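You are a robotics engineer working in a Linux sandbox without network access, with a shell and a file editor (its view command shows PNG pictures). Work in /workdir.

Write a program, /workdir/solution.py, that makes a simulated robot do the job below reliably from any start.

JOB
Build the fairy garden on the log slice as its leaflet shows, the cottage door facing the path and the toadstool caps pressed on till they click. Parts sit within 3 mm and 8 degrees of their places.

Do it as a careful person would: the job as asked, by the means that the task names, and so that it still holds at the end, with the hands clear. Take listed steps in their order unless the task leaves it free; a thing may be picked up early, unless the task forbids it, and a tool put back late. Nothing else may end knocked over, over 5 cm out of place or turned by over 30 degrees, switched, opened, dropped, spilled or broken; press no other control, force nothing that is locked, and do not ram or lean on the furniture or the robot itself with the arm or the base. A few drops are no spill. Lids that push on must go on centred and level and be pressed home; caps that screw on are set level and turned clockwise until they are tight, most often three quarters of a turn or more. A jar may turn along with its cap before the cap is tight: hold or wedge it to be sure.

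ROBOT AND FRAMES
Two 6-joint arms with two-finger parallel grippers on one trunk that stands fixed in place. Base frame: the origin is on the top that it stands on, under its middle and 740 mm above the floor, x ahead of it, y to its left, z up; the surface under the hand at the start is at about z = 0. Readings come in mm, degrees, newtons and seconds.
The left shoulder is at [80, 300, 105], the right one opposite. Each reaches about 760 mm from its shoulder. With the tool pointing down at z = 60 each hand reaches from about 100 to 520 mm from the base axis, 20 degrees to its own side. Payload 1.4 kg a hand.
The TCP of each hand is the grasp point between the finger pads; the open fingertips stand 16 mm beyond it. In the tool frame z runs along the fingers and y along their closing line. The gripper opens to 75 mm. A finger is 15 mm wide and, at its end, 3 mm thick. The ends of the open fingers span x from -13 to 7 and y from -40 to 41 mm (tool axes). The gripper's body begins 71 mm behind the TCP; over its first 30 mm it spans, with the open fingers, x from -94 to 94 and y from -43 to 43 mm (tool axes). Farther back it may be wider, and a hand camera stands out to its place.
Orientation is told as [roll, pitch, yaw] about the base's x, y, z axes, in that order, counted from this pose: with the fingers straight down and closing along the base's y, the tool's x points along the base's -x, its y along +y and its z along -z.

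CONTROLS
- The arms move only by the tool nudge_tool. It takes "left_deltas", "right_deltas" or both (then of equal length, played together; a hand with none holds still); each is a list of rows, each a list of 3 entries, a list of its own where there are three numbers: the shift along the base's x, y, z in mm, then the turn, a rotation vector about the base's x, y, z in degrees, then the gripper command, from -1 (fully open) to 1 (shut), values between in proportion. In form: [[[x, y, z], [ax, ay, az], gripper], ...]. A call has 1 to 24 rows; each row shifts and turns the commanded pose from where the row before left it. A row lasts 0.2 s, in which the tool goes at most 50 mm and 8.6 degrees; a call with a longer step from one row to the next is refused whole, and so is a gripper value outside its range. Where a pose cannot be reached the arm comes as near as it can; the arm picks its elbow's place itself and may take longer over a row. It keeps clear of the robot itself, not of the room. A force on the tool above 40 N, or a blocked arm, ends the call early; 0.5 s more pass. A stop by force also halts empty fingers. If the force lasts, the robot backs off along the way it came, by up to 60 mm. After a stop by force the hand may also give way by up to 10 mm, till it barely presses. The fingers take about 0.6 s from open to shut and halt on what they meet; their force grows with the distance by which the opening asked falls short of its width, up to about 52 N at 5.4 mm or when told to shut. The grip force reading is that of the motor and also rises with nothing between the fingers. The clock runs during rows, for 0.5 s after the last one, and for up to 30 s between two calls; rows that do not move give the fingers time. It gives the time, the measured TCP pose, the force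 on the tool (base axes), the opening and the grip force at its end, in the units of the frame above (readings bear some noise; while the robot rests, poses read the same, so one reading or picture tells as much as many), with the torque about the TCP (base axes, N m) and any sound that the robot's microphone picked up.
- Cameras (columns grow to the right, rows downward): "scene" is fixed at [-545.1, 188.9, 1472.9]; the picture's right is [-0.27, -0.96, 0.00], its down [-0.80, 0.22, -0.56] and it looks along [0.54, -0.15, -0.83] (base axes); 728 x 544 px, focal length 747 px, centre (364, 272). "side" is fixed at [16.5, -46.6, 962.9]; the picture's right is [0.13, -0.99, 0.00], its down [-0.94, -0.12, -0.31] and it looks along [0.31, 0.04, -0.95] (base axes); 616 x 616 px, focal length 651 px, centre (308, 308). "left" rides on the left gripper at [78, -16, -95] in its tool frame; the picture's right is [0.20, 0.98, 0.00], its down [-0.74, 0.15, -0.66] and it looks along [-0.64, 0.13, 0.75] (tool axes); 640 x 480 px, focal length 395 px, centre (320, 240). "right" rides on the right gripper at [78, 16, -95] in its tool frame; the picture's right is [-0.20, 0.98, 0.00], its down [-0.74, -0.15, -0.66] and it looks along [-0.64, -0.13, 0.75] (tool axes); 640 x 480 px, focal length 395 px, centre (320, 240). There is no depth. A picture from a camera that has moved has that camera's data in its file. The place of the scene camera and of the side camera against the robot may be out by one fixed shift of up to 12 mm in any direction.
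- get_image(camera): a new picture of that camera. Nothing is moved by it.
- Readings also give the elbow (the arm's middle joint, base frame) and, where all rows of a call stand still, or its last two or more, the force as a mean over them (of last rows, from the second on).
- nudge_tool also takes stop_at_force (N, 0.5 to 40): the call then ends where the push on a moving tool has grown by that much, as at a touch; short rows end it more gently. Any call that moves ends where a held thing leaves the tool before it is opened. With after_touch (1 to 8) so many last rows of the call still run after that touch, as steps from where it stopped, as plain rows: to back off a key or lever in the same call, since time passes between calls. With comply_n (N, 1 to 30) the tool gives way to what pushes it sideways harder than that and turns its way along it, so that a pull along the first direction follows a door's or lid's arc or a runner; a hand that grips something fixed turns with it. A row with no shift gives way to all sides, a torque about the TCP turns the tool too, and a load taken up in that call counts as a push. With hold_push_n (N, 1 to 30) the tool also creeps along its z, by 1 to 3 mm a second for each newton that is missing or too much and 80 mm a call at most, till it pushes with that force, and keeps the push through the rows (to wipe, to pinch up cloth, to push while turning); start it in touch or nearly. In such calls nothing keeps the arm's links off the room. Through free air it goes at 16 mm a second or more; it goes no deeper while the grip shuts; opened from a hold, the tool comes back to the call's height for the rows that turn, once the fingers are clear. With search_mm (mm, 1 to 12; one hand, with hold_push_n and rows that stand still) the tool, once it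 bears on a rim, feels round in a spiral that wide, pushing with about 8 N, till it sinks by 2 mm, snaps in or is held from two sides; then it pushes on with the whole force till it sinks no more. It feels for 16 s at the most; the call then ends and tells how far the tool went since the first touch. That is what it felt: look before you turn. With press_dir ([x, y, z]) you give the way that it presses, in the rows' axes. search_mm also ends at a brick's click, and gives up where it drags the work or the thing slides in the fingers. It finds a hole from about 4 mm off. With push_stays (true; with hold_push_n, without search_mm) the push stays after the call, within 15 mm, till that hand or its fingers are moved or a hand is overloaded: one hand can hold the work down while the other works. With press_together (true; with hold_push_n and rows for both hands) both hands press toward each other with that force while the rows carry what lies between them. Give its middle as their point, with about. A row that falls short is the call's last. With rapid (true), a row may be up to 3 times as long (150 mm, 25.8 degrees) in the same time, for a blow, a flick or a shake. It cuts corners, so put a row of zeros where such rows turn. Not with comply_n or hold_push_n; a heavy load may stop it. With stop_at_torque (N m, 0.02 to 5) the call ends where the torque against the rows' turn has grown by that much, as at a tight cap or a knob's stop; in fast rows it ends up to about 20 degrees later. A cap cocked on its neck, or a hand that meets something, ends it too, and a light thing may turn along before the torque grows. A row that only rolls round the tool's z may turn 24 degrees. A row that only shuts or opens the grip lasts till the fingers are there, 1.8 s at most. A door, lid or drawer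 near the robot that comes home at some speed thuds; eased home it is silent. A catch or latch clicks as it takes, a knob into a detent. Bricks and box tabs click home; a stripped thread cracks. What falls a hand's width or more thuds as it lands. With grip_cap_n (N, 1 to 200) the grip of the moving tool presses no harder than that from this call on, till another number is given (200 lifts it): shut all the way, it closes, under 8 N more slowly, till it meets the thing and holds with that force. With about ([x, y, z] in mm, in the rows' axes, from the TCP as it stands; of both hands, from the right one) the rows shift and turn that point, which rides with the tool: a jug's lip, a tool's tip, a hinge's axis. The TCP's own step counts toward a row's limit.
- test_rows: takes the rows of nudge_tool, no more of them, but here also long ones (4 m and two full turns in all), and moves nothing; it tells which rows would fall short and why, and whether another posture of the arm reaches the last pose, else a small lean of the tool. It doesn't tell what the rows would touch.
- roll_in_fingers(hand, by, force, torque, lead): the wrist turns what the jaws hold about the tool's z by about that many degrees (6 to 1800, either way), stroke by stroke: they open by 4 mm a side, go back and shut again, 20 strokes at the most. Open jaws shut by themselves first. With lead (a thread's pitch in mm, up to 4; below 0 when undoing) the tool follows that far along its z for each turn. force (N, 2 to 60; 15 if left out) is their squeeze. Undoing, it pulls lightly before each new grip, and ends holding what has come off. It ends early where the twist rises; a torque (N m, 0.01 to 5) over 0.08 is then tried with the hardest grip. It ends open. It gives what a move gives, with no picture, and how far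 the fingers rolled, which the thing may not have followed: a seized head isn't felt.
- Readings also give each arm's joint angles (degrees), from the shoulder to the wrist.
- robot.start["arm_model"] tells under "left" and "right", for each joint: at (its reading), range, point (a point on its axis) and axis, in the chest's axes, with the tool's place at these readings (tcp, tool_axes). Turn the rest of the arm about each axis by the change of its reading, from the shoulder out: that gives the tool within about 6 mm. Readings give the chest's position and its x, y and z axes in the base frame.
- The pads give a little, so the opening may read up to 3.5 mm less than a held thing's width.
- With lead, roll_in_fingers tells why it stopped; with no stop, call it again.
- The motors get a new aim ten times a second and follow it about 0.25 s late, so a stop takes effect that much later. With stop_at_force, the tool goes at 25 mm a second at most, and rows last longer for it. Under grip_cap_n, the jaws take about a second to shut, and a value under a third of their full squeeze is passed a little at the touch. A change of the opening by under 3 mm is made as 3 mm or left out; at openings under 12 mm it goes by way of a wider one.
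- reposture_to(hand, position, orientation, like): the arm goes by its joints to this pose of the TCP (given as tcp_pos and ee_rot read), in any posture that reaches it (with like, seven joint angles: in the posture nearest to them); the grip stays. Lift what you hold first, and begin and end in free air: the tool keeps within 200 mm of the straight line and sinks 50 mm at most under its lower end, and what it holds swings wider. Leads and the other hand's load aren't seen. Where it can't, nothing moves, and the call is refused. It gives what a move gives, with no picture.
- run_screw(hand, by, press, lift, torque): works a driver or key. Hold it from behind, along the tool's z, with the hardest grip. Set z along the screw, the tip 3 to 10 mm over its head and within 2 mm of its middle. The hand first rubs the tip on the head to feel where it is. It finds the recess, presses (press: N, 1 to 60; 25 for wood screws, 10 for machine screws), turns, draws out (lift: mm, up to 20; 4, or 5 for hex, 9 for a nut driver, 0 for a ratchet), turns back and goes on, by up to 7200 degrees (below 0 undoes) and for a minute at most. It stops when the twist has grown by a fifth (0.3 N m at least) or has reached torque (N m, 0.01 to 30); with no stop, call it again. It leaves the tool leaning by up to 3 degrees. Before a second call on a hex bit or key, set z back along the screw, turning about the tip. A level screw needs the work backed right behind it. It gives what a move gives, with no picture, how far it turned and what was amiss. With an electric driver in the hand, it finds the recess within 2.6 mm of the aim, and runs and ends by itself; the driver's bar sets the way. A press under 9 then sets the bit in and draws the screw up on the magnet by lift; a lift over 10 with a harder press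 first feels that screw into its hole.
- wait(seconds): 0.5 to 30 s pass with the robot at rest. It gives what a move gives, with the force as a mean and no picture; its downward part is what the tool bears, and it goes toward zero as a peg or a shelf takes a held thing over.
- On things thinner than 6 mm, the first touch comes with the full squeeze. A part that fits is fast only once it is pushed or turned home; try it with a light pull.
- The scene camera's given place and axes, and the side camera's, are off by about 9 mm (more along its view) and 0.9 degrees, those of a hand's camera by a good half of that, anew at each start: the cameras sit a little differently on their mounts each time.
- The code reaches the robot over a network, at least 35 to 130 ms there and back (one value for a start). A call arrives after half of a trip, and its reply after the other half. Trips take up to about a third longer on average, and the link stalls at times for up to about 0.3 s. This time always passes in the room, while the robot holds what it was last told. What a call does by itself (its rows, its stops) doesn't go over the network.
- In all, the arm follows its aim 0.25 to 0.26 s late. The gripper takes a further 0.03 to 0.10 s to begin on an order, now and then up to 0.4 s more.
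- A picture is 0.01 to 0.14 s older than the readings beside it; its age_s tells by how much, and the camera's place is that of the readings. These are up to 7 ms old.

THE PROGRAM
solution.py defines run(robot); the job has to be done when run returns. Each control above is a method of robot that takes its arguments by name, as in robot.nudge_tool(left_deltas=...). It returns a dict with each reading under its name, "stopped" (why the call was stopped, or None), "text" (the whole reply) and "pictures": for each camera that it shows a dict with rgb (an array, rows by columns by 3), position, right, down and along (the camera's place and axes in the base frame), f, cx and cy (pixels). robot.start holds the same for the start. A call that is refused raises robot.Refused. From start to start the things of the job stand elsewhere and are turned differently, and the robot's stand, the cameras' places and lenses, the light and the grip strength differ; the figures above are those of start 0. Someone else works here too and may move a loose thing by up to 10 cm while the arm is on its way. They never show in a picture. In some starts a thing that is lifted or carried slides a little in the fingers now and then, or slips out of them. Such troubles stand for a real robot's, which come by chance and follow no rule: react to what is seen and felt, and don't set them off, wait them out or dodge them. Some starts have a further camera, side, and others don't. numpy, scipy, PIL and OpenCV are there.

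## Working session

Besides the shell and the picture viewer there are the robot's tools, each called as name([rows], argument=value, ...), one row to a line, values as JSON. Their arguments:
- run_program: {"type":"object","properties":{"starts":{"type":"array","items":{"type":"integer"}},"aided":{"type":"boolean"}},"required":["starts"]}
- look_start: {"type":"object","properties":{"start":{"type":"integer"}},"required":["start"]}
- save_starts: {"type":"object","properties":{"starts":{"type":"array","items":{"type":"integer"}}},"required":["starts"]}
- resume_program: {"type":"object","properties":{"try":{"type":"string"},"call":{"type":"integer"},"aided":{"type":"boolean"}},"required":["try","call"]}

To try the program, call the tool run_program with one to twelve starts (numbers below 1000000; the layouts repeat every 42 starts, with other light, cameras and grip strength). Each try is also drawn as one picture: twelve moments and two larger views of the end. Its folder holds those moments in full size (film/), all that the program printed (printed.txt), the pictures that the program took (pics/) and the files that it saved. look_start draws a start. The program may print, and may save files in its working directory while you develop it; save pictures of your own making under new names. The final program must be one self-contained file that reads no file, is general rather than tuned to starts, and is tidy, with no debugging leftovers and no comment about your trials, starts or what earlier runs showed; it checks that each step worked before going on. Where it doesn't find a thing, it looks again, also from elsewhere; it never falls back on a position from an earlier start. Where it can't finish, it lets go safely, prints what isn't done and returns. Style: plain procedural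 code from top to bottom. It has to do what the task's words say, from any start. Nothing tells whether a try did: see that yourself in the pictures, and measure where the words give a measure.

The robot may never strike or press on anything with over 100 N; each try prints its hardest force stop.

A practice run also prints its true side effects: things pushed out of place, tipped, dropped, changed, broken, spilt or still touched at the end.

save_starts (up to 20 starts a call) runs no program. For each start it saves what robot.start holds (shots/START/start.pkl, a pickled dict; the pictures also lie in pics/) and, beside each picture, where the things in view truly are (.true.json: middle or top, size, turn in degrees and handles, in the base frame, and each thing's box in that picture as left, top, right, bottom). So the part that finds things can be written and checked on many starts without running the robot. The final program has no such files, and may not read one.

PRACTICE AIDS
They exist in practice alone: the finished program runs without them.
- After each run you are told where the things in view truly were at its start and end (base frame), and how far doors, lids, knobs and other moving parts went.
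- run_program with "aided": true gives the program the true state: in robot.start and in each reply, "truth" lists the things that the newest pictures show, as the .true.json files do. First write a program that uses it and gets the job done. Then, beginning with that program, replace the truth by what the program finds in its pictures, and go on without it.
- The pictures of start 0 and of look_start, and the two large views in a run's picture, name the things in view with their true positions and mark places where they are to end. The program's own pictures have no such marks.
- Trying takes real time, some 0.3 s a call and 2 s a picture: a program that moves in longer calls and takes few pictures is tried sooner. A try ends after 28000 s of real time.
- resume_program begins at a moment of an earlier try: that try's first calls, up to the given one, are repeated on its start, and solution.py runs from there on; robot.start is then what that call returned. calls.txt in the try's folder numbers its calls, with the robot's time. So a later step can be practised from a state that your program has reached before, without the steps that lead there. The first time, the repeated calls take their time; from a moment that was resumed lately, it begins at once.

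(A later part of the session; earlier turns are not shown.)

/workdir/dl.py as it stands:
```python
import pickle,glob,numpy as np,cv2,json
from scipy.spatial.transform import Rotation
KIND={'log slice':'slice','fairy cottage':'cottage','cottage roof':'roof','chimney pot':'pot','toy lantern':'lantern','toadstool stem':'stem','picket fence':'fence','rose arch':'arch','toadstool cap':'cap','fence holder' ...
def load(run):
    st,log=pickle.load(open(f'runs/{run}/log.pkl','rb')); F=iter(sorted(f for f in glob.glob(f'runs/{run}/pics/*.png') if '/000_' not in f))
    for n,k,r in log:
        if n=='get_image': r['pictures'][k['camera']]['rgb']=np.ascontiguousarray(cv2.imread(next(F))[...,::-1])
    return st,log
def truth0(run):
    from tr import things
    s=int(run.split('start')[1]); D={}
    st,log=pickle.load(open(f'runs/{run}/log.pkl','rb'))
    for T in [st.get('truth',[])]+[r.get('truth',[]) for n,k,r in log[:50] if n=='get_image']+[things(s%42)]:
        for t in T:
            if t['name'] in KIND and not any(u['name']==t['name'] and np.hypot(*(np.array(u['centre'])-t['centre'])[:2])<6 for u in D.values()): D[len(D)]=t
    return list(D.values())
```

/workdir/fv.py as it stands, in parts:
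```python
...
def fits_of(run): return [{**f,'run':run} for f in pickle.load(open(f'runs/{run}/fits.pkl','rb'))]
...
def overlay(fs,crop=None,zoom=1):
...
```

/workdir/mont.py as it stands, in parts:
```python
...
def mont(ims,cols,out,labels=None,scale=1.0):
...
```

```bash
cd /workdir && cat src/p7.py src/p8.py src/dev.py
```

```text
# ---------------------------------------------------------------- handling

# How deep each kind goes into its seat, and the thing that the seat is measured from.
ENTRIES = {"cottage": (10, "slice"), "roof": (8, "cottage"), "pot": (10, "roof"), "stem": (11, "slice"),
           "cap": (8, "slice"), "lantern": (11, "slice"), "fence": (11, "slice"), "arch": (11, "slice")}
# Where to feel for a seat, in mm along and across the line of sight.
TRIES = ((0, 0), (0, 0), (1.4, 0), (-1.4, 0), (0, 1.2), (0, -1.2))
# Degrees that the joints give to a N m.
JOINT_GIVE = np.array([0.72, 0.72, 0.72, 5.7, 5.7, 5.7])


def observe(job, view, thing, trusted=False):
    """The pose at which a view shows a thing at rest; the expected one if the view is poor and that is trusted."""
    fit = sight(job, view, thing)
    say("observe", thing["kind"], fit["quality"], fit["edges"], fit["share"], fit["count"], fit.get("change"))
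    if borne_out(fit):
        add_sighting(job, view, thing, fit)
        return view["camera"] @ fit["pose"]
    if fit["share"] > 0.15 and fit["count"] >= 25 and not trusted:
        raise Setback(f"the {thing['kind']} isn't where it was")
    return thing["pose"]


def follow_load(view, shape, pose, others, tool):
    """Finds the load's pose in a view, by its edges alone since the hand shades it. It may have slid or swung."""
    def refit(turn, slide, spread, reach, bonus):
        start = tool @ frame(turn * Y, slide * np.array([0.6, 0, 0.8])) @ inverse(tool) @ pose
        covariance = np.diag(spread * np.array([0.2, 1, 0.2, 1, 0.2, 1])) ** 2
        fit = fit_edges(view, shape, start, others, tool, covariance, start, reach)
        return {**fit, "mark": fit["edges"] + bonus}

    fits = [refit(0, 0, 0.001, 2, 0.05), refit(0, 0, 1, 3.5, 0), refit(0, 0, 1.5, 8, -0.02)]
    if max(fit["edges"] for fit in fits) < 0.6:
        fits += [refit(turn, slide, 4, 8, -0.1) for turn, slide in grid((-14, 0, 14), (-4, 0, 4, 8))]
    say("follow", np.array([fit["edges"] for fit in fits]))
    return max(fits, key=lambda fit: fit["mark"])


def look_with_load(job):
    """A view from the hand with the load, in which the load's pose in the fingers is measured anew."""
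    load = job["load"]
    hand, kind = load["hand"], load["kind"]
    view = take_view(job, hand)
    tool = inverse(true_mount(hand, job["errors"][hand]))
    others = scene_for(job, view, {"kind": kind, "pose": tool_now(job, hand) @ load["pose"]})
    others.append((solid(finger_pieces(view["opening"], 62)), tool))
    fit = follow_load(view, SHAPES[kind], tool @ load["pose"], others, tool)
    say("load", kind, fit["edges"], fit["count"], twist(inverse(tool) @ fit["pose"] @ inverse(load["pose"])), view["opening"])
    load["pose"] = inverse(tool) @ fit["pose"]
    return hide_robot(job, view)


def rise(job, hand):
    """Lifts the tool straight up to hovering height, or as far as the arm reaches."""
    tools = shifted(np.outer(np.linspace(0, HOVER, 8), Z)) @ tool_now(job, hand)
    able = np.cumprod(joint_room(joints_for(hand, tools, job["errors"][hand])) > 0.5).sum()
    move_tool(job, hand, tools[max(able - 1, 0)])


def pick_up(job, thing, grasp):
    """Comes down round a thing, guided by the camera, grips it and lifts it."""
    hand, kind, width, opening = grasp["hand"], thing["kind"], grasp["width"], grasp["opening"]
    hold = inverse(thing["pose"]) @ grasp["tool"]
    set_opening(job, hand, opening)
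    travel(job, hand, joints_for(hand, shifted(HOVER * Z) @ grasp["tool"], job["errors"][hand]))
    for height in (12, 0):
        pose = observe(job, look(job, hand), thing)
        move_tool(job, hand, shifted(height * Z) @ pose @ hold)
    held = inverse(tool_now(job, hand)) @ pose @ hold @ inverse(grasp["hold"])
    set_opening(job, hand, 0)
    say("gripped", kind, width, opening_now(job, hand), twist(held @ grasp["hold"]))
    if not width - 4.5 < opening_now(job, hand) < width + 3:
        set_opening(job, hand, opening)
        raise Setback(f"the fingers didn't shut on the {kind} as they should")
    forget(job, thing)
    job["load"] = {"hand": hand, "kind": kind, "opening": opening, "setbacks": 0,
                   "pose": shifted(-carry(held, [SHAPES[kind]["middle"]])[0] * Y) @ held}
    rise(job, hand)
    look_with_load(job)


def shove(job, thing):
    """Pushes a thing over the table with the shut fingers, and finds it again."""
    hand, tool, stroke = plan_shove(job, thing)
    say("shove", hand, twist(tool), stroke)
    set_opening(job, hand, 0)
    travel(job, hand, joints_for(hand, shifted(HOVER * Z) @ tool, job["errors"][hand]))
    for height in (12, 0):
        shift = (observe(job, look(job, hand), thing) - thing["pose"])[:3, 3]
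        move_tool(job, hand, shifted(shift + height * Z) @ tool)
    move_tool(job, hand, shifted(shift + stroke) @ tool)
    job["focus"] = middle_of(thing) + 0.8 * stroke
    forget(job, thing)
    move_tool(job, hand, shifted(shift + 0.9 * stroke + 6 * Z) @ tool)
    rise(job, hand)


def handiest(job, poses):
    """The best tool pose that gives the load one of these poses, after its cost."""
    load = job["load"]
    return best_tool(job, load["hand"], poses @ inverse(load["pose"]), load["opening"], obstacles_for(job), 2)


def hover_over(job, poses):
    """Carries the load to a place above the handiest of these poses, and gives that pose."""
    load = job["load"]
    cost, tool = handiest(job, poses)
    if cost == np.inf:
        load["setbacks"] += 2
        raise Setback(f"the {load['kind']} can't be put there as it is held")
    job["focus"] = (tool @ load["pose"])[:3, 3]
    travel(job, load["hand"], joints_for(load["hand"], shifted(HOVER * Z) @ tool, job["errors"][load["hand"]]))
    return tool @ load["pose"]


def move_load(job, pose):
    move_tool(job, job["load"]["hand"], pose @ inverse(job["load"]["pose"]))


def load_misses(job, pose):
    """How far the corners of the load's foot are from where this pose has them."""
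    corners = SHAPES[job["load"]["kind"]]["corners"]
    foot = corners[corners[:, 2] < 0.5]
    return carry(tool_now(job, job["load"]["hand"]) @ job["load"]["pose"], foot) - carry(pose, foot)


def let_go(job, pose):
    """Opens the fingers, leaves the load at this pose and checks that it has stayed there."""
    load, job["load"], job["views"] = job["load"], None, []
    thing = add_thing(job, load["kind"], pose, 1.5)
    set_opening(job, load["hand"], load["opening"])
    rise(job, load["hand"])
    observe(job, look(job, load["hand"]), thing)


def put_down(job, poses):
    """Sets the load down on the table, in the handiest of these poses."""
    pose = hover_over(job, poses)
    look_with_load(job)
    move_load(job, shifted(6 * Z) @ pose)
    move_load(job, shifted(-1.5 * Z) @ pose)
    let_go(job, pose)


def press(job, most, clicks):
    """Pushes the load straight down, ever harder, till it clicks or with this many newtons, and lets off again.

    The arm is soft, so each joint is aimed as far on as it gives way to such a push."""
    hand = job["load"]["hand"]
    joints = joints_now(job, hand)
    links = link_poses(hand, joints)
    axes = (links[:, :3, :3] @ JOINT_AXES[hand][..., None])[..., 0]
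    levers = (read_tool(hand, joints) @ job["load"]["pose"])[:3, 3] - links[:, :3, 3]
    give = (JOINT_GIVE + job["errors"][hand][SAG]) * (np.cross(axes, levers) @ -Z) / 1000
    steps, done = steps_through(hand, joints + np.outer(np.arange(0, 48.1, 1.5), give)), 0
    before = tool_now(job, hand)
    while done < most / 1.5 and job["clicks"] == clicks and length(job["reply"][hand + "_contact_force"]) < 33:
        nudge(job, hand, steps[done:done + 4])
        done += 4
        say("press", 1.5 * done, job["reply"][hand + "_contact_force"], twist(tool_now(job, hand) @ inverse(before))[:3], (tool_now(job, hand) - before)[:3, 3], joints_now(job, hand) - joints, give * 1.5 * done)
    if done:
        nudge(job, hand, -steps[:done][::-1].reshape(-1, 2, 6).sum(1))


def insert(job, goal, base):
    """Lines the load up over its seat in the base by the camera, lowers it in and presses it home.

    Gives its pose there."""
    hand, kind, clicks = job["load"]["hand"], job["load"]["kind"], job["clicks"]
    depth = ENTRIES[kind][0]
    seat = inverse(base["pose"]) @ hover_over(job, turns_of(kind, goal))
    for tries, (along, across) in enumerate(TRIES):
        for number in range(6):
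            view = look_with_load(job)
            goal = observe(job, view, base, tries + number > 0) @ seat
            way = unit((goal - view["camera"])[:3, 3] * (1, 1, 0))
            goal = shifted(along * way + across * np.cross(Z, way)) @ goal
            misses = load_misses(job, shifted((depth + 4) * Z) @ goal)
            say("line up", misses.mean(0), length(misses * (1, 1, 0.3)).max())
            if length(misses * (1, 1, 0.3)).max() < 0.6 + 0.15 * number:
                break
            move_load(job, shifted((depth + 4) * Z) @ goal)
        move_load(job, goal)
        say("lowered", load_misses(job, goal).mean(0), job["reply"][hand + "_contact_force"])
        press(job, 6, clicks)
        say("pressed", load_misses(job, goal).mean(0), job["reply"][hand + "_contact_force"])
        if load_misses(job, goal)[:, 2].mean() < depth / 2:
            if kind == "cap":
                press(job, 48, clicks)
                if job["clicks"] > clicks:
                    return base["pose"] @ seat
            else:
                goal = observe(job, look_with_load(job), base, True) @ seat
                misses = load_misses(job, goal)
                say("seated", kind, misses.mean(0), misses.mean(0) @ way, misses[:, 2].max())
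                if misses[:, 2].max() < 3:
                    return base["pose"] @ seat
        move_tool(job, hand, shifted((depth + 6) * Z) @ tool_now(job, hand))
    raise Setback(f"the {kind} didn't go into its seat")


# ---------------------------------------------------------------- looking round

# Postures, high above everything, from which a hand's camera sees its side of the table.
SURVEY = np.array([(-10, -40, 90, 85, 75, 80), (-45, -35, 90, 85, 90, 90), (-50, -25, 95, 85, 35, 110),
                   (-110, -30, 95, 85, 50, 110), (-60, -40, 95, 85, 80, 105), (20, -35, 85, 85, 85, 95),
                   (30, -40, 90, 85, 100, 110), (45, -35, 90, 85, 75, 95), (60, -35, 95, 85, 65, 105),
                   (85, -40, 90, 85, 90, 95), (-20, -35, 90, 85, 105, -95)])


def raise_arm(job, hand):
    """Takes an arm from its starting place straight up and then to its parking place."""
    joints = joints_now(job, hand)
    x, y = read_tool(hand, joints)[:2, 3]
    raised = frame(-SIDE[hand] * joints[0] * Z, (x, y, 315)) @ turned(Y, -38) @ DOWN
    glide(job, hand, np.append(solve_joints(hand, raised)[:5], joints[5]))
    glide(job, hand, PARK)


def survey(job, scatter):
    """Takes views of the whole table, from postures that are scattered by so many degrees."""
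    views = []
    for hand in HANDS:
        for number, joints in enumerate(SURVEY):
            joints = joints + job["random"].uniform(-scatter, scatter, 6) * (1, 0, 0, 0, 1, 0.5)
            (glide if number else travel)(job, hand, joints)
            views.append(take_view(job, hand))
    return views


def find_the_rest(job):
    """Searches the views for what is lacking, and looks closely where there are signs of it."""
    for kind in COUNTS:
        visited = []
        while True:
            leads = [lead for lead in search(job, kind) if all(length(lead - other) > 40 for other in visited)
                     and min(length(lead - shoulder) for shoulder in SHOULDER.values()) < 800]
            if not leads or len(visited) == 3:
                break
            visited.append(leads[0])
            look_at(job, HANDS, leads[0], 260)


def find_everything(job, first):
    """Surveys the table and maps all that is on it. The first time, the cameras' mounts are measured too."""
    job["views"] = []
    views = survey(job, 0 if first else 10)
    if first:
        for hand in HANDS:
            find_mount(job, hand)
        adjust(job)
    for view in views:
        hide_robot(job, view)
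    for kind in COUNTS:
        search(job, kind)
    if lacking(job, "slice"):
        raise Setback("the log slice wasn't found")
    map_clutter(job)
    find_the_rest(job)
    map_clutter(job)
    say("found", [(t["kind"], middle_of(t).round().tolist()) for t in job["things"]], [k for k in COUNTS if lacking(job, k)])


def is_gone(job, thing):
    """Whether the views show that a thing has left its place. Where they are in doubt, it is looked at closely."""
    for looks in range(3):
        fits = [sight(job, view, thing) for view in best_views(job, thing["kind"], thing["pose"], 4)]
        fits = [fit for fit in fits if fit["share"] > 0.3]
        if fits: say("stock", thing["kind"], mean_quality(fits), [(round(float(f["quality"]), 2), round(float(f["share"]), 2)) for f in fits])
        if not fits or any(map(borne_out, fits)):
            return False
        if looks == 2 or sum(fit["share"] for fit in fits) > 1.8 and mean_quality(fits) < 0.1:
            return True
        look_at(job, HANDS, middle_of(thing), 240)


def take_stock(job, point):
    """Looks afresh round a point, forgets the things that are no longer there and searches for them nearby."""
    job["views"] = []
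    for _ in range(3):
        look_at(job, HANDS, point, 280)
    for thing in list(job["things"]):
        if is_gone(job, thing):
            reach = SHAPES[thing["kind"]]["radius"] if thing["kind"] in TOPS else 1
            job["things"] = [other for other in job["things"] if length(middle_of(other) - middle_of(thing)) > reach]
    find_the_rest(job)


def check_door(job, cottage):
    """Makes sure which wall of the cottage has the door, by looking from further sides till it shows."""
    blue, cream = COLOUR_NAMES.index("blue"), COLOUR_NAMES.index("cream")
    for looks in range(3):
        poses = cottage["pose"] @ turned(Z, np.arange(0, 360, 90))
        doors, scores = carry(poses, grid((-4, 0, 4), [-23], (16, 22, 28))), np.array([0.2, 0, 0.1, 0])
        for view in best_views(job, "cottage", cottage["pose"], 8):
            facing = (unit(doors[:, 4] - view["camera"][:3, 3]) * poses[:, :3, 1]).sum(1)
            likeness = LIKENESS[bins_of(view, doors)].mean(1)
            scores += np.clip(2 * facing - 0.3, 0, 1) * (likeness[:, blue] - likeness[:, cream])
        best = scores.argmax()
        say("door", scores)
        if scores[best] > 0.8 or scores[(best + 2) % 4] < -1.5 and best % 2 == 0 or looks == 2:
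            break
        look_at(job, HANDS, middle_of(cottage), 200, Z - poses[best, :3, 1] * (-1) ** looks)
    if best:
        forget(job, cottage)
        confirm(job, "cottage", poses[best])
    for cottage in things_of(job, "cottage"):
        cottage["door seen"] = True


# ---------------------------------------------------------------- the job

def sits_in(job, thing, seat):
    """Whether a part is in this seat. A cap is only so once it has clicked."""
    if thing["kind"] == "cap" and seat not in job["pressed seats"]:
        return False
    offsets = twist(inverse(turns_of(thing["kind"], place_on(things_of(job, "slice")[0], *seat))) @ thing["pose"])
    return ((length(offsets[:, :3]) < 10) & (length(offsets[:, 3:]) < 5)).any()


def open_steps(job):
    """The kinds and seats that are still to be done, in the leaflet's order."""
    return [(kind, seat) for kind, seats in SEATS.items() for seat in seats
            if lacking(job, "slice") or not any(sits_in(job, thing, seat) for thing in things_of(job, kind))]


def loose_things(job, kind):
    return [thing for thing in things_of(job, kind) if not any(sits_in(job, thing, seat) for seat in SEATS[kind])]


def put_aside(job):
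    """Sets the load down on a free spot of the table, upright if the grasp allows it."""
    load = job["load"]
    kind, pose = load["kind"], tool_now(job, load["hand"]) @ load["pose"]
    spots = free_spots(job, {"kind": kind, "pose": pose}, pose, 5)
    poses = np.concatenate([turns_of(kind, rest) for spot in spots for rest in rest_poses(kind, spot, 30)])
    upright = poses[poses[:, 2, 2] > 0.99]
    put_down(job, upright if handiest(job, upright)[0] < 8 else poses)


def do_step(job, kind, seat):
    """Does the next thing that it takes to get a part of this kind into the seat."""
    say("======", kind, seat)
    cottages = [cottage for cottage in things_of(job, "cottage") if "door seen" not in cottage]
    if job["load"] and (job["load"]["kind"] != kind or job["load"]["setbacks"] > 2):
        put_aside(job)
    elif lacking(job, "slice") or not (job["load"] or loose_things(job, kind)):
        find_everything(job, not job["landmarks"])
        if lacking(job, "slice") or not (job["load"] or loose_things(job, kind)) and lacking(job, kind):
            raise Setback(f"a {kind} wasn't found")
    elif job["load"]:
        base = things_of(job, ENTRIES[kind][1])[0]
        goal = place_on(things_of(job, "slice")[0], *seat)
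        if base["kind"] != "slice":
            goal = shifted((goal - base["pose"])[2, 3] * Z) @ base["pose"]
        pose = insert(job, goal, base)
        job["pressed seats"].add(seat)
        let_go(job, pose)
    elif cottages:
        check_door(job, cottages[0])
    else:
        job["views"], goal, things = [], place_on(things_of(job, "slice")[0], *seat), loose_things(job, kind)
        thing = min(things, key=lambda thing: len(things) > 1 and plan_grasp(job, thing, thing["pose"], goal, {}, 5)["cost"])
        grasp, job["focus"] = plan_move(job, thing, goal), middle_of(thing)
        if "hand" not in grasp:
            shove(job, thing)
            take_stock(job, job["focus"])
            return
        say("plan", middle_of(thing), grasp["hand"], grasp["cost"], grasp["width"], np.degrees(np.arcsin(-grasp["tool"][2, 0])), twist(grasp["skew"])[:3], grasp["goal"] is goal)
        pick_up(job, thing, grasp)
        if grasp["goal"] is not goal and kind in SOCKETS["fence holder"] and grasp["goal"][2, 2] > 0.99:
            let_go(job, insert(job, grasp["goal"], things_of(job, "fence holder")[0]))
        elif grasp["goal"] is not goal:
            put_down(job, turns_of(kind, grasp["goal"]))


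def back_off(job):
    """After a setback: lifts the hand that was at work as far as it goes, and marks its posture as one to avoid."""
    if job["load"]:
        job["load"]["setbacks"] += 1
    for hand in HANDS:
        job["shunned"][hand].append(joints_now(job, hand))
        if tool_now(job, hand)[2, 3] < 170:
            with contextlib.suppress(Setback):
                rise(job, hand)


def run(robot):
    job = {"robot": robot, "reply": robot.start, "random": np.random.default_rng(0), "clicks": 0,
           "errors": {hand: USUAL_ERRORS.copy() for hand in HANDS},
           "usual errors": {hand: USUAL_ERRORS.copy() for hand in HANDS},
           "asked opening": {hand: 75 for hand in HANDS}, "shunned": {hand: [] for hand in HANDS},
           "views": [], "sightings": [], "landmarks": [], "things": [], "clutter": np.zeros((0, 3)),
           "load": None, "focus": None, "pressed seats": set()}
    JOB[:] = [job]
    for hand in HANDS:
        raise_arm(job, hand)
    setbacks, shaken, checked = collections.Counter(), False, False
    while setbacks[len(job["pressed seats"])] < MOST_SETBACKS and (open_steps(job) or not checked):
        try:
            if shaken:
                shaken = False
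                back_off(job)
                if job["focus"] is not None:
                    take_stock(job, job["focus"])
            elif open_steps(job):
                checked = False
                do_step(job, *open_steps(job)[0])
            else:
                take_stock(job, middle_of(things_of(job, "slice")[0]))
                checked = True
        except Setback as setback:
            say("SETBACK", setback)
            print("Setback:", setback)
            setbacks[len(job["pressed seats"])] += 1
            shaken = True
    try:
        if job["load"]:
            put_aside(job)
        travel(job, "left", PARK)
    except Setback as setback:
        print("Setback:", setback)
    print("Not done: " + ", ".join(kind for kind, _ in open_steps(job)) if open_steps(job) else "The garden is built.")


MOST_SETBACKS = 6


# ---- development wrapper
import pickle, time, traceback
class Logged:
    def __init__(self, robot):
        self.robot, self.log, self.Refused = robot, [], robot.Refused
        self.start = {k: v for k, v in robot.start.items() if k != "truth"}
    def __getattr__(self, name):
        def call(**kw):
            try:
                r = getattr(self.robot, name)(**kw)
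            except self.Refused as e:
                self.log.append((name, kw, str(e))); raise
            self.log.append((name, kw, {**r, "pictures": {c: {k: v for k, v in p.items() if k != "rgb"} for c, p in r.get("pictures", {}).items()}}))
            NOW[:] = [r.get("time_s", NOW[0]), len(self.log)]
            return {k: v for k, v in r.items() if k != "truth"}
        return call
NOW = [0, 0]
def say(*a):
    with open("say.txt", "a") as f:
        print("%d %.0fs" % (NOW[1], NOW[0]), *[np.round(x, 2).tolist() if isinstance(x, (np.ndarray, float, np.floating)) else x for x in a], file=f)
plain_run = run
def run(robot):
    logged = Logged(robot)
    try:
        plain_run(logged)
    except Exception:
        say(traceback.format_exc()); print(traceback.format_exc()[-600:])
    say("cpu", time.process_time())
    pickle.dump(({**robot.start, "pictures": {}}, logged.log), open("log.pkl", "wb"))
JOB = []
import sys, zlib
FITS, plain_measure, plain_take, plain_run2 = [], measure, take_view, run
def take_view(job, hand):
    view = plain_take(job, hand); view["call"] = NOW[1]
    return view
plain_follow = follow_load
def follow_load(view, shape, pose, others, tool):
    kind = next(k for k in SHAPES if SHAPES[k] is shape)
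    return record(plain_follow(view, shape, pose, others, tool), view, kind, pose, others, tool, None)
def measure(view, kind, pose, others, pivot, covariance):
    return record(plain_measure(view, kind, pose, others, pivot, covariance), view, kind, pose, others, pivot, covariance)
def record(fit, view, kind, pose, others, pivot, covariance):
    names = [sys._getframe(n).f_code.co_name for n in (2, 3, 4)]
    kinds = [(next((k for k in SHAPES if SHAPES[k] is s), view["opening"]), p) for s, p in others]
    FITS.append(dict(i=NOW[1], call=view["call"], hand=view["hand"], focal=view["focal"], camera=view["camera"], opening=view["opening"], joints=view["joints"],
                     mask=zlib.compress(np.packbits(view["bins"] == HIDDEN).tobytes(), 1), kind=kind, pose=pose, others=kinds, pivot=pivot, cov=covariance, fit=fit, caller=names))
    return fit
def run(robot):
    plain_run2(robot)
    pickle.dump(FITS, open("fits.pkl", "wb"))
    job = {k: v for k, v in JOB[0].items() if k not in ("robot", "views", "reply")}
    pickle.dump(job, open("job.pkl", "wb"))
```

```bash
cd /workdir && cat st.py fv.py; cut -c1-260 runs/018_start41/say.txt | grep -v -E "travel|follow|line up|observe|press|load " | head -120
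```

```text
"""Summary of the tries of a run: st.py 015"""
import sys,glob,re
for d in sorted(glob.glob(f'runs/{sys.argv[1]}_start*'),key=lambda d:int(d.split('start')[1])):
    L=open(d+'/say.txt').read().split('\n'); n=lambda w:sum(w in l for l in L)
    print(d[5:],L[-2],'| lowered',n(' lowered'),'seated',n(' seated'),'lineups',n('line up'),'relays',sum(' plan ' in l and l.endswith('False') for l in L),'veto',n(' veto'),'heard',[l.split(' ',2)[0]+l.split(':')[1] for l in L if ' heard' in l and 'snap' not in l])
    for l in L:
        if 'SETBACK' in l or 'Error' in l: print('     ',l[:170])
"""Recorded fits: fv.py run i,j,k [crop]"""
from off2 import *
import zlib,functools
@functools.lru_cache(64)
def files(run):
    log=pickle.load(open(f'runs/{run}/log.pkl','rb'))[1]
    F=sorted((f for f in glob.glob(f'runs/{run}/pics/*.png') if '/000_' not in f),key=lambda f:int(os.path.basename(f).split('_')[0]))
    return dict(zip([i+1 for i,e in enumerate(log) if e[0]=='get_image'],F))
@functools.lru_cache(8)
def rawview(run,call,focal): return view_of(np.ascontiguousarray(cv2.imread(files(run)[call])[...,::-1]),focal)
def fits_of(run): return [{**f,'run':run} for f in pickle.load(open(f'runs/{run}/fits.pkl','rb'))]
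def viewof(f):
    v=rawview(f['run'],f['call'],f['focal']); m=np.unpackbits(np.frombuffer(zlib.decompress(f['mask']),np.uint8)).reshape(480,640)
    return {**v,'bins':np.where(m,HIDDEN,v['bins']).astype(np.uint16),'camera':f['camera']}
def others(f): return [(SHAPES[k] if k in SHAPES else solid(finger_pieces(k,62)),p) for k,p in f['others']]
def again(f): return measure(viewof(f),f['kind'],f['pose'],others(f),f['pivot'],f['cov'])
def overlay(fs,crop=None,zoom=1):
    v=viewof(fs[-1]); im=v['smooth'].copy(); im[v['bins']==HIDDEN]=im[v['bins']==HIDDEN]*0.85
    P=[visible_edges(viewof(f),SHAPES[f['kind']],f['fit']['pose'],others(f))[1] for f in fs]; x0=y0=0
    if crop:
        c=project(v,carry(fs[0]['fit']['pose'],[SHAPES[fs[0]['kind']]['middle']]))[0]
        x0,y0=int(np.clip(c[0]-crop/2,0,640-crop)),int(np.clip(c[1]-crop/2,0,480-crop)); im=im[y0:y0+crop,x0:x0+crop]
    im=cv2.resize(im,None,fx=zoom,fy=zoom,interpolation=cv2.INTER_CUBIC)
    for p,col in zip(P,[(0,255,255),(255,0,255),(255,255,0),(0,255,0)]*9):
        for u in ((p-(x0,y0)+.5)*zoom).astype(int):
            if 0<=u[0]<im.shape[1] and 0<=u[1]<im.shape[0]: im[u[1]:u[1]+1+(zoom>1),u[0]:u[0]+1+(zoom>1)]=col
    return im
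def group(F,i):
    best={}
    for f in F:
        if f['call']==i:
            key=(f['kind'],'sight' in f['caller'] and tuple((f['pose'][:3,3]/20).round()))
            if key not in best or f['fit'].get('quality',1)>best[key]['fit'].get('quality',1): best[key]=f
    return list(best.values())
if __name__=='__main__':
    F=fits_of(sys.argv[1]); idx=[int(x) for x in sys.argv[2].split(',')]; crop=int(sys.argv[3]) if len(sys.argv)>3 else None
    mont([overlay(group(F,i),crop,max(1,480//crop) if crop else 1) for i in idx],min(len(idx),2 if len(idx)==4 else 3),'v/a.png',idx,1 if crop or len(idx)<5 else .8)
4 10s ====== cottage (0, 52, 28, 0)
78 114s mount left [0.26, 0.22, -0.13, 1.33, -0.53, -9.02] 0.53 417
78 114s mount right [0.31, -0.14, 0.08, 0.53, 0.46, 4.95] 0.55 388
78 114s slice []
78 114s slice [(0.78, 357.0, -102.0), (0.18, 895.0, 415.0), (0.08, 910.0, -632.0)]
78 114s confirm slice [319.54, -126.39, 26.5] 0.71 [0.74, 0.7, 0.75, 0.8, 0.71, 0.85, 0.69, 0.64]
78 114s fence holder []
78 114s fence holder [(0.65, 568.0, -241.0), (0.54, 922.0, -458.0), (0.45, 128.0, 9.0), (0.36, 673.0, -719.0), (0.35, 721.0, -92.0), (0.2, 518.0, -339.0)]
78 114s choose [0.55, 0.13] [[0.0, 0.0, 120.0], [0.0, 0.0, 78.0]]
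78 114s confirm fence holder [562.53, -238.63, 10.0] 0.5 [0.58, 0.47, 0.48, 0.48, 0.47, 0.57, 0.55, 0.42]
78 114s peg holder []
78 114s peg holder [(0.67, 116.0, 10.0), (0.43, 694.0, -674.0), (0.36, 656.0, -148.0), (0.35, 906.0, -468.0), (0.27, 529.0, -313.0), (0.23, 800.0, 134.0)]
78 114s choose [0.5, 0.07] [[0.0, 0.0, 132.0], [0.0, 0.0, 24.0]]
78 114s confirm peg holder [115.02, 9.52, 10.0] 0.46 [0.45, 0.48, 0.47, 0.46, 0.47, 0.48, 0.58]
78 114s cottage [(-0.02, 277.0, -96.0)]
78 114s cottage [(0.75, 475.0, -357.0), (0.36, 543.0, -236.0), (0.34, 418.0, 66.0), (0.34, -44.0, -289.0), (0.23, 307.0, -657.0), (0.13, 884.0, -670.0)]
78 114s choose [0.59, 0.46, 0.23, 0.21, 0.22] [[0.0, 0.0, 90.0], [-127.0, 127.0, -0.0], [69.0, 69.0, 69.0], [0.0, 0.0, 150.0], [0.0, 0.0, -15.0]]
78 114s confirm cottage [480.87, -358.15, 30.05] 0.55 [0.55, 0.6, 0.52, 0.51, 0.61, 0.64, 0.63, 0.44]
78 114s roof [(0.01, 275.0, -97.0)]
78 114s roof [(0.86, 385.0, -323.0), (0.44, 669.0, -116.0), (0.13, 185.0, 40.0)]
78 114s choose [0.57, 0.25, 0.33, 0.2] [[0.0, 0.0, 45.0], [0.0, 0.0, 120.0], [33.0, 14.0, -132.0], [0.0, 0.0, 0.0]]
78 114s confirm roof [385.3, -324.65, 19.2] 0.55 [0.53, 0.58, 0.54, 0.56, 0.52, 0.6, 0.62, 0.56]
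78 114s stem [(-0.0, 264.0, -191.0), (-0.0, 228.0, -148.0), (-0.0, 322.0, -35.0)]
78 114s stem [(0.72, 240.0, 95.0), (0.66, -69.0, -56.0), (0.62, 112.0, -64.0), (0.59, 40.0, -14.0), (0.54, 532.0, -281.0), (0.53, 512.0, -244.0), (0.51, 568.0, -250.0), (0.51, 548.0, -221.0)]
78 114s choose [0.55, 0.1, 0.13, 0.07] [[0.0, 0.0, 0.0], [71.0, -71.0, -68.0], [78.0, 60.0, 57.0], [43.0, -104.0, -99.0]]
78 114s confirm stem [239.38, 97.89, 23.5] 0.53 [0.6, 0.51, 0.48, 0.53, 0.54, 0.53, 0.6, 0.53]
78 114s choose [0.43, 0.14, 0.14, 0.07] [[0.0, 0.0, 0.0], [84.0, 48.0, 46.0], [54.0, -93.0, -89.0], [92.0, 12.0, 12.0]]
78 114s confirm stem [-68.39, -53.84, 23.5] 0.39 [0.45]
78 114s choose [0.54, 0.16, 0.13, 0.07] [[0.0, 0.0, 0.0], [88.0, -36.0, -34.0], [43.0, 104.0, 99.0], [71.0, -71.0, -68.0]]
78 114s confirm stem [113.86, -60.43, 23.5] 0.51 [0.4, 0.65, 0.45, 0.4, 0.65, 0.56]
78 114s choose [0.24, 0.15, 0.14, 0.14, 0.12] [[0.0, 0.0, 0.0], [54.0, -93.0, -89.0], [78.0, 60.0, 57.0], [93.0, 0.0, 0.0], [0.0, -131.0, -124.0]]
78 114s confirm stem [511.99, -246.12, 43.5] 0.18 [0.14, 0.14, 0.21, 0.2, 0.1, 0.27, 0.25, 0.2]
78 114s choose [0.22, 0.19, 0.18, 0.1, 0.1] [[0.0, 0.0, 0.0], [78.0, 60.0, 57.0], [63.0, -83.0, -78.0], [30.0, -114.0, -108.0], [91.0, 24.0, 23.0]]
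78 114s confirm stem [512.38, -245.7, 43.5] 0.19 [0.15, 0.15, 0.17, 0.2, 0.27, 0.12, 0.25, 0.23]
78 114s choose [0.23, 0.2, 0.2, 0.13, 0.14] [[0.0, 0.0, 0.0], [78.0, 60.0, 57.0], [63.0, -83.0, -78.0], [30.0, -114.0, -108.0], [93.0, 0.0, 0.0]]
78 114s confirm stem [568.44, -249.64, 43.5] 0.18 [0.23, 0.11, 0.17, 0.21, 0.18, 0.12, 0.23, 0.2]
78 114s choose [0.21, 0.17, 0.18, 0.14, 0.12] [[0.0, 0.0, 0.0], [78.0, 60.0, 57.0], [63.0, -83.0, -78.0], [93.0, 0.0, 0.0], [30.0, -114.0, -108.0]]
78 114s confirm stem [548.44, -221.76, 43.5] 0.19 [0.14, 0.16, 0.11, 0.19, 0.27, 0.22, 0.23, 0.22]
78 114s cap [(0.01, 325.0, -32.0), (-0.0, 264.0, -190.0), (-0.0, 230.0, -146.0)]
78 114s cap [(0.78, 137.0, 266.0), (0.65, 124.0, 111.0), (0.64, 268.0, 158.0), (0.35, 189.0, 49.0), (0.26, 855.0, 2.0), (0.25, -99.0, -219.0), (0.2, 567.0, -248.0), (0.13, -51.0, -377.0)]
78 114s choose [0.48, 0.55] [[-180.0, -0.0, -0.0], [0.0, 0.0, 0.0]]
78 114s confirm cap [141.0, 268.81, 9.5] 0.5 [0.51, 0.58, 0.5]
78 114s choose [0.6, 0.49] [[0.0, 0.0, 0.0], [-180.0, -0.0, -0.0]]
78 114s confirm cap [124.12, 112.37, 9.5] 0.52 [0.49, 0.59, 0.59, 0.45, 0.6, 0.51]
78 114s choose [0.55, 0.48] [[0.0, 0.0, 0.0], [-180.0, -0.0, -0.0]]
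78 114s confirm cap [268.02, 159.1, 9.5] 0.49 [0.48, 0.47, 0.54, 0.55, 0.42, 0.57, 0.52]
78 114s arch [(0.42, 602.0, -214.0), (0.08, 566.0, -240.0), (0.03, 391.0, -179.0), (0.03, 527.0, -262.0)]
78 114s confirm arch [600.59, -215.14, 49.5] 0.3 [0.18, 0.34, 0.28, 0.21, 0.41, 0.34, 0.41, 0.33]
78 114s fence [(0.86, 565.0, -238.0), (0.83, 526.0, -262.0), (0.01, 601.0, -213.0), (0.01, 409.0, -109.0), (-0.0, 327.0, -215.0)]
78 114s confirm fence [563.1, -238.32, 32.25] 0.46 [0.59, 0.42, 0.52, 0.52, 0.47, 0.27, 0.5, 0.47]
78 114s confirm fence [526.45, -262.18, 32.25] 0.47 [0.6, 0.44, 0.56, 0.55, 0.48, 0.38, 0.4, 0.42]
78 114s lantern [(0.05, 87.0, 42.0), (0.04, 148.0, -16.0), (0.03, 58.0, 70.0), (0.02, 356.0, -86.0), (0.02, 120.0, 9.0), (-0.05, 179.0, -52.0)]
78 114s lantern [(0.26, 528.0, -18.0), (0.26, 715.0, -73.0), (0.25, -84.0, 664.0), (0.22, 642.0, -60.0), (0.21, 511.0, 15.0), (0.18, -98.0, 597.0)]
78 114s pot [(0.08, 61.0, 68.0), (0.08, 174.0, -49.0), (0.06, 89.0, 39.0), (0.06, 279.0, -91.0), (0.02, 147.0, -19.0), (0.01, 117.0, 11.0)]
78 114s pot [(0.72, 181.0, 43.0), (0.25, -134.0, 819.0), (0.18, 730.0, -114.0), (0.18, 693.0, -92.0), (0.12, 703.0, -59.0), (0.12, 714.0, -88.0)]
78 114s choose [0.68, 0.26, 0.1, 0.17, 0.07] [[0.0, 0.0, 0.0], [-180.0, -0.0, -0.0], [82.0, -34.0, -36.0], [41.0, 98.0, 103.0], [87.0, 0.0, 0.0]]
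78 114s confirm pot [181.18, 42.94, 17.05] 0.62 [0.62, 0.71, 0.59, 0.72, 0.56, 0.65, 0.56, 0.61]
78 114s stem [(-0.0, 264.0, -190.0), (-0.0, 229.0, -147.0), (-0.0, 323.0, -34.0)]
78 114s stem [(0.64, -68.0, -53.0), (0.63, -50.0, -31.0), (0.63, 21.0, -41.0), (0.6, 42.0, 31.0), (0.47, 13.0, 54.0), (0.37, -98.0, 634.0)]
78 114s choose [0.46, 0.14, 0.13, 0.06] [[0.0, 0.0, 0.0], [54.0, -93.0, -89.0], [84.0, 48.0, 46.0], [92.0, 12.0, 12.0]]
78 114s confirm stem [-68.53, -52.99, 23.5] 0.37 [0.43]
78 114s choose [0.1, 0.07, 0.06, 0.05, 0.07] [[0.0, 0.0, 0.0], [78.0, 60.0, 57.0], [63.0, -83.0, -78.0], [16.0, -123.0, -116.0], [92.0, 12.0, 12.0]]
78 114s confirm stem [-98.15, 633.63, 23.5] 0.05 [0.06, 0.05]
84 152s stem [(-0.0, 264.0, -190.0), (-0.0, 229.0, -147.0), (-0.0, 323.0, -34.0)]
84 152s stem [(0.64, -68.0, -53.0), (0.63, 21.0, -41.0), (0.6, 42.0, 31.0), (0.49, -27.0, 46.0), (0.37, -98.0, 634.0), (0.31, 712.0, -856.0)]
84 152s choose [0.44, 0.15, 0.13, 0.06] [[0.0, 0.0, 0.0], [54.0, -93.0, -89.0], [84.0, 48.0, 46.0], [92.0, 12.0, 12.0]]
84 152s confirm stem [-68.65, -52.97, 23.5] 0.38 [0.44]
84 152s choose [0.1, 0.07, 0.06, 0.07, 0.07] [[0.0, 0.0, 0.0], [78.0, 60.0, 57.0], [63.0, -83.0, -78.0], [16.0, -123.0, -116.0], [92.0, 12.0, 12.0]]
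84 152s confirm stem [-98.15, 633.63, 23.5] 0.05 [0.06, 0.05]
84 152s stem [(-0.0, 264.0, -190.0), (-0.0, 229.0, -147.0), (-0.0, 323.0, -34.0)]
84 152s stem [(0.64, -68.0, -53.0), (0.63, 21.0, -41.0), (0.61, 42.0, 31.0), (0.49, 10.0, 51.0), (0.37, -98.0, 634.0), (0.31, 712.0, -856.0)]
84 152s choose [0.44, 0.14, 0.13, 0.06] [[0.0, 0.0, 0.0], [54.0, -93.0, -89.0], [84.0, 48.0, 46.0], [92.0, 12.0, 12.0]]
84 152s confirm stem [-68.62, -52.97, 23.5] 0.38 [0.44]
84 152s choose [0.1, 0.07, 0.06, 0.06, 0.07] [[0.0, 0.0, 0.0], [78.0, 60.0, 57.0], [63.0, -83.0, -78.0], [16.0, -123.0, -116.0], [92.0, 12.0, 12.0]]
84 152s confirm stem [-98.15, 633.63, 23.5] 0.05 [0.06, 0.05]
84 152s lantern [(0.06, 150.0, -23.0), (0.04, 86.0, 39.0), (0.04, 58.0, 71.0), (0.02, 356.0, -86.0), (0.02, 120.0, 9.0), (-0.04, 174.0, -54.0)]
84 152s lantern [(0.26, 713.0, -73.0), (0.24, 528.0, -18.0), (0.23, -77.0, 670.0), (0.23, 654.0, -164.0), (0.2, 512.0, 14.0), (0.19, -65.0, 637.0)]
90 166s lantern [(0.06, 150.0, -23.0), (0.04, 86.0, 39.0), (0.04, 58.0, 71.0), (0.02, 356.0, -86.0), (0.02, 120.0, 9.0), (-0.04, 174.0, -54.0)]
90 166s lantern [(0.33, 626.0, -107.0), (0.3, 767.0, -477.0), (0.25, 595.0, -81.0), (0.23, -77.0, 670.0), (0.2, 512.0, 14.0), (0.19, -65.0, 637.0)]
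97 178s lantern [(0.06, 150.0, -23.0), (0.04, 86.0, 39.0), (0.04, 58.0, 71.0), (0.02, 356.0, -86.0), (0.02, 120.0, 9.0), (-0.04, 174.0, -54.0)]
97 178s lantern [(0.3, 767.0, -477.0), (0.26, 626.0, -107.0), (0.24, 608.0, -92.0), (0.23, -77.0, 670.0), (0.2, 512.0, 14.0), (0.19, -65.0, 637.0)]
102 185s lantern [(0.06, 150.0, -23.0), (0.04, 86.0, 39.0), (0.04, 58.0, 71.0), (0.02, 356.0, -86.0), (0.02, 120.0, 9.0), (-0.04, 174.0, -54.0)]
102 185s lantern [(0.26, 626.0, -107.0), (0.24, 608.0, -92.0), (0.23, -77.0, 670.0), (0.2, 512.0, 14.0), (0.19, -65.0, 637.0), (0.17, 224.0, -84.0)]
102 185s found [('slice', [319.0, -126.0, 26.0]), ('fence holder', [562.0, -238.0, 10.0]), ('peg holder', [117.0, 11.0, 10.0]), ('cottage', [481.0, -358.0, 30.0]), ('roof', [385.0, -325.0, 19.0]), ('stem', [240.0, 98.0, 24.0]), ('stem', [114.0, -61.0, 24.0]), 
102 185s ====== cottage (0, 52, 28, 0)
102 185s door [0.2, -6.41, -13.43, -0.05]
102 185s ====== cottage (0, 52, 28, 0)
102 185s plan [480.92, -358.09, 30.05] right 0.47 50 12.0 [0.0, 0.0, 0.0] True
115 203s gripped cottage 50 49.0 [-0.27, -0.28, 0.13, -0.8, -0.05, -1.11]
118 206s ====== cottage (0, 52, 28, 0)
134 224s lowered [1.01, -0.52, 0.93] [0.6, 0.2, 0.4]
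138 227s seated cottage [1.37, -1.33, -1.02] 1.91 -0.93
142 233s ====== roof (0, 52, 80, 0)
142 233s door [0.2, 0.0, -0.94, 0.0]
148 243s door [2.02, 0.0, -0.94, 0.0]
148 243s ====== roof (0, 52, 80, 0)
148 243s plan [385.01, -324.48, 19.2] right 0.36 54.6 9.0 [0.0, 0.0, 0.0] True
158 257s gripped roof 54.6 53.4 [-0.12, -0.19, -0.08, -0.07, -0.54, -0.75]
161 260s ====== roof (0, 52, 80, 0)
174 273s lowered [0.75, 0.01, 0.71] [0.6, 1.1, 0.5]
179 277s seated roof [0.17, 0.39, 0.78] 0.39 0.89
183 283s ====== pot (0, 52, 108, 0)
183 283s plan [180.68, 42.39, 17.05] right 0.48 16.5 15.0 [0.0, 0.0, 0.0] True
195 296s gripped pot 16.5 15.4 [-0.32, -0.14, 0.18, -1.07, -0.09, -0.81]
198 299s ====== pot (0, 52, 108, 0)
208 308s lowered [0.22, -0.08, 0.59] [0.7, 0.0, 0.3]
212 312s seated pot [-0.04, 0.08, 1.26] 0.01 1.3
216 317s ====== stem (-70, 60, 27, 0)
216 317s plan [112.74, -61.03, 23.5] right 0.73 16 -0.0 [0.0, 0.0, 0.0] True
228 333s gripped stem 16 14.8 [-0.13, 0.07, 0.03, 0.22, 0.23, 0.38]
231 336s ====== stem (-70, 60, 27, 0)
250 355s lowered [0.59, 0.71, 2.52] [-0.5, 0.2, 0.6]
254 359s seated stem [0.08, -1.07, 1.95] -1.0 1.98
258 364s ====== stem (-84, 6, 27, 0)
258 364s plan [238.76, 97.62, 23.5] right 0.27 16 12.0 [0.0, 0.0, 0.0] True
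270 379s gripped stem 16 14.8 [-0.08, 0.02, -0.6, -1.09, -0.06, -0.86]
273 382s ====== stem (-84, 6, 27, 0)
286 397s lowered [0.61, 0.09, -0.03] [0.8, 0.0, -0.4]
290 400s seated stem [-0.56, -0.18, -0.66] -0.56 -0.65
294 405s ====== stem (76, 52, 27, 0)
```

```bash
cd /workdir && cat off2.py | head -60; python3 - <<'E'
from fv import *
F=fits_of('018_start41')
P=[f for f in F if f['kind']=='peg holder' and 'sight' in f['caller'] and f['i']==78]
print([(f['call'],round(f['fit']['quality'],2),round(f['fit']['share'],2)) for f in P])
mont([overlay([f]) for f in P[:6]],3,'v/a.png',[f['call'] for f in P[:6]],.8)
E
```

```text
import time,sys,os,copy
os.environ['OPENBLAS_NUM_THREADS']='1'
for f in('p1','p1b','p2','p3','p4','p5','p6','p7','p8'):
    if os.path.exists(f'src/{f}.py'): exec(compile(open(f'src/{f}.py').read(),f'src/{f}.py','exec'))
cv2.setNumThreads(1)
np.set_printoptions(suppress=True,linewidth=200,precision=2)
from dl import *; from mont import mont
VERB=True
def say(*a):
    if VERB: print(*[np.round(x, 2).tolist() if isinstance(x, (np.ndarray, float, np.floating)) else x for x in a])
class One:
    def get_image(s,camera): return s.r
    def wait(s,seconds): return s.job['reply']
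    def test_rows(s,**k): return {'text':'every row is in reach'}
def survey_job(run):
    st,log=load(run); R=One(); job=R.job=dict(robot=R,reply=st,errors={h:USUAL_ERRORS.copy() for h in HANDS},views=[],landmarks=[],things=[],sightings=[],load=None,shunned=[],asked={h:75 for h in HANDS},random=np.random.default_rng(0)); job['usual errors']={h:USUAL_ERRORS.copy() for h in HANDS}
    for n,k,r in log:
        if n=='get_image':
            R.r=r; take_view(job,k['camera'])
            if len(job['views'])==22: break
        elif 'left_tcp_pos' in r: job['reply']=r
    for h in HANDS: find_mount(job,h)
    adjust(job)
    for v in job['views']: hide_robot(job,v)
    return job
def compare(job,run):
    T=truth0(run); A=[];Bq=[];out=[]; used=set()
    for t in job['things']:
        c=[(length(np.array(u['centre'][:2])-middle_of(t)[:2]),i) for i,u in enumerate(T) if KIND[u['name']]==t['kind']]
        if c and min(c)[0]<30: used.add(min(c)[1]); A.append((t,T[min(c)[1]]))
        else: out.append('FALSE %s %s'%(t['kind'],middle_of(t).round()))
    out+=['MISS %s %s'%(u['name'],u['centre']) for i,u in enumerate(T) if i not in used]
    if len(A)>2:
        a=np.array([middle_of(t)[:2] for t,u in A])@[1,1j]; b=np.array([u['centre'][:2] for t,u in A])@[1,1j]; r=((b-b.mean())*np.conj(a-a.mean())).sum(); r/=abs(r); e=abs((a-a.mean())*r-(b-b.mean()))
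        for (t,u),x in zip(A,e):
            tilt=angle_between(t['pose'][:3,2],Z); per=KINDS[t['kind']][1]; dy=(twist(t['pose'])[2]+np.degrees(np.angle(r))-u['yaw']+per/2)%per-per/2
            if abs(tilt-u['tilt'])>10 or (per>15 and abs(dy)>4) or x>4 or abs(middle_of(t)[2]-u['centre'][2])>5: out.append('OFF %s d%.1f tilt %d/%d dyaw %d z %d'%(t['kind'],x,tilt,u['tilt'],dy,middle_of(t)[2]))
        out.insert(0,'gauge %.1f %.2f err %.1f/%.1f'%(abs(a.mean()-b.mean()),np.degrees(np.angle(r)),np.median(e),e.max()))
    return out
def draw(job,v,things=None):
    im=v['smooth'].copy(); im[v['bins']==HIDDEN]//=2
    for t in things or job['things']:
        if view_worth(v,t['kind'],t['pose'])>0:
            for u in visible_edges(v,SHAPES[t['kind']],inverse(v['camera'])@t['pose'],scene_for(job,v,t))[1]: im[int(round(u[1])),int(round(u[0]))]=(0,255,255)
    return im
def topmap(job):
    im=np.zeros((len(MAP_X)//2+1,len(MAP_Y)//2+1,3),np.uint8)
    ix=lambda P:(np.clip(((P[:,0]-MAP_X[0])/10+.5).astype(int),0,len(im)-1),np.clip(((P[:,1]-MAP_Y[0])/10+.5).astype(int),0,im.shape[1]-1))
    im[ix(job['bare cells'])]=(0,60,0)
    C=job['clutter']; C=C[np.argsort(C[:,2])]; im[ix(C)]=cv2.applyColorMap(np.uint8(np.clip(30+C[:,2]*.6,0,255))[:,None],cv2.COLORMAP_JET)[:,0,::-1]
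    for t in job['things']: im[ix(carry(t['pose'],SHAPES[t['kind']]['skin']))]=255
    im[ix(np.array([SHOULDER['left'],SHOULDER['right'],(0,0,0)]))]=(255,0,255)
    return cv2.resize(im[::-1,::-1],None,fx=3,fy=3,interpolation=0)
if __name__=='__main__':
    VERB=len(sys.argv)==2
    for s in sys.argv[1:]:
        t0=time.time(); run='011_start'+s; job=survey_job(run)
        search(job,COUNTS); t1=time.time(); map_clutter(job)
        print(s,'%.0fs %.1fs'%(t1-t0,time.time()-t1),len(job['sightings']),len(job['clutter']),np.percentile(length(misfits_of(job)),[50,90]).round(1),compare(job,run),flush=True)
        job['robot']=None; pickle.dump(job,open(f'v/job{s}.pkl','wb'))
[(30, np.float64(0.45), np.float64(1.0)), (71, np.float64(0.48), np.float64(1.0)), (37, np.float64(0.47), np.float64(1.0)), (74, np.float64(0.46), np.float64(0.86)), (33, np.float64(0.47), np.float64(0.9)), (68, np.float64(0.48), np.float64(0.56)), (53, np.float64(0.58), np.float64(0.41))]
```

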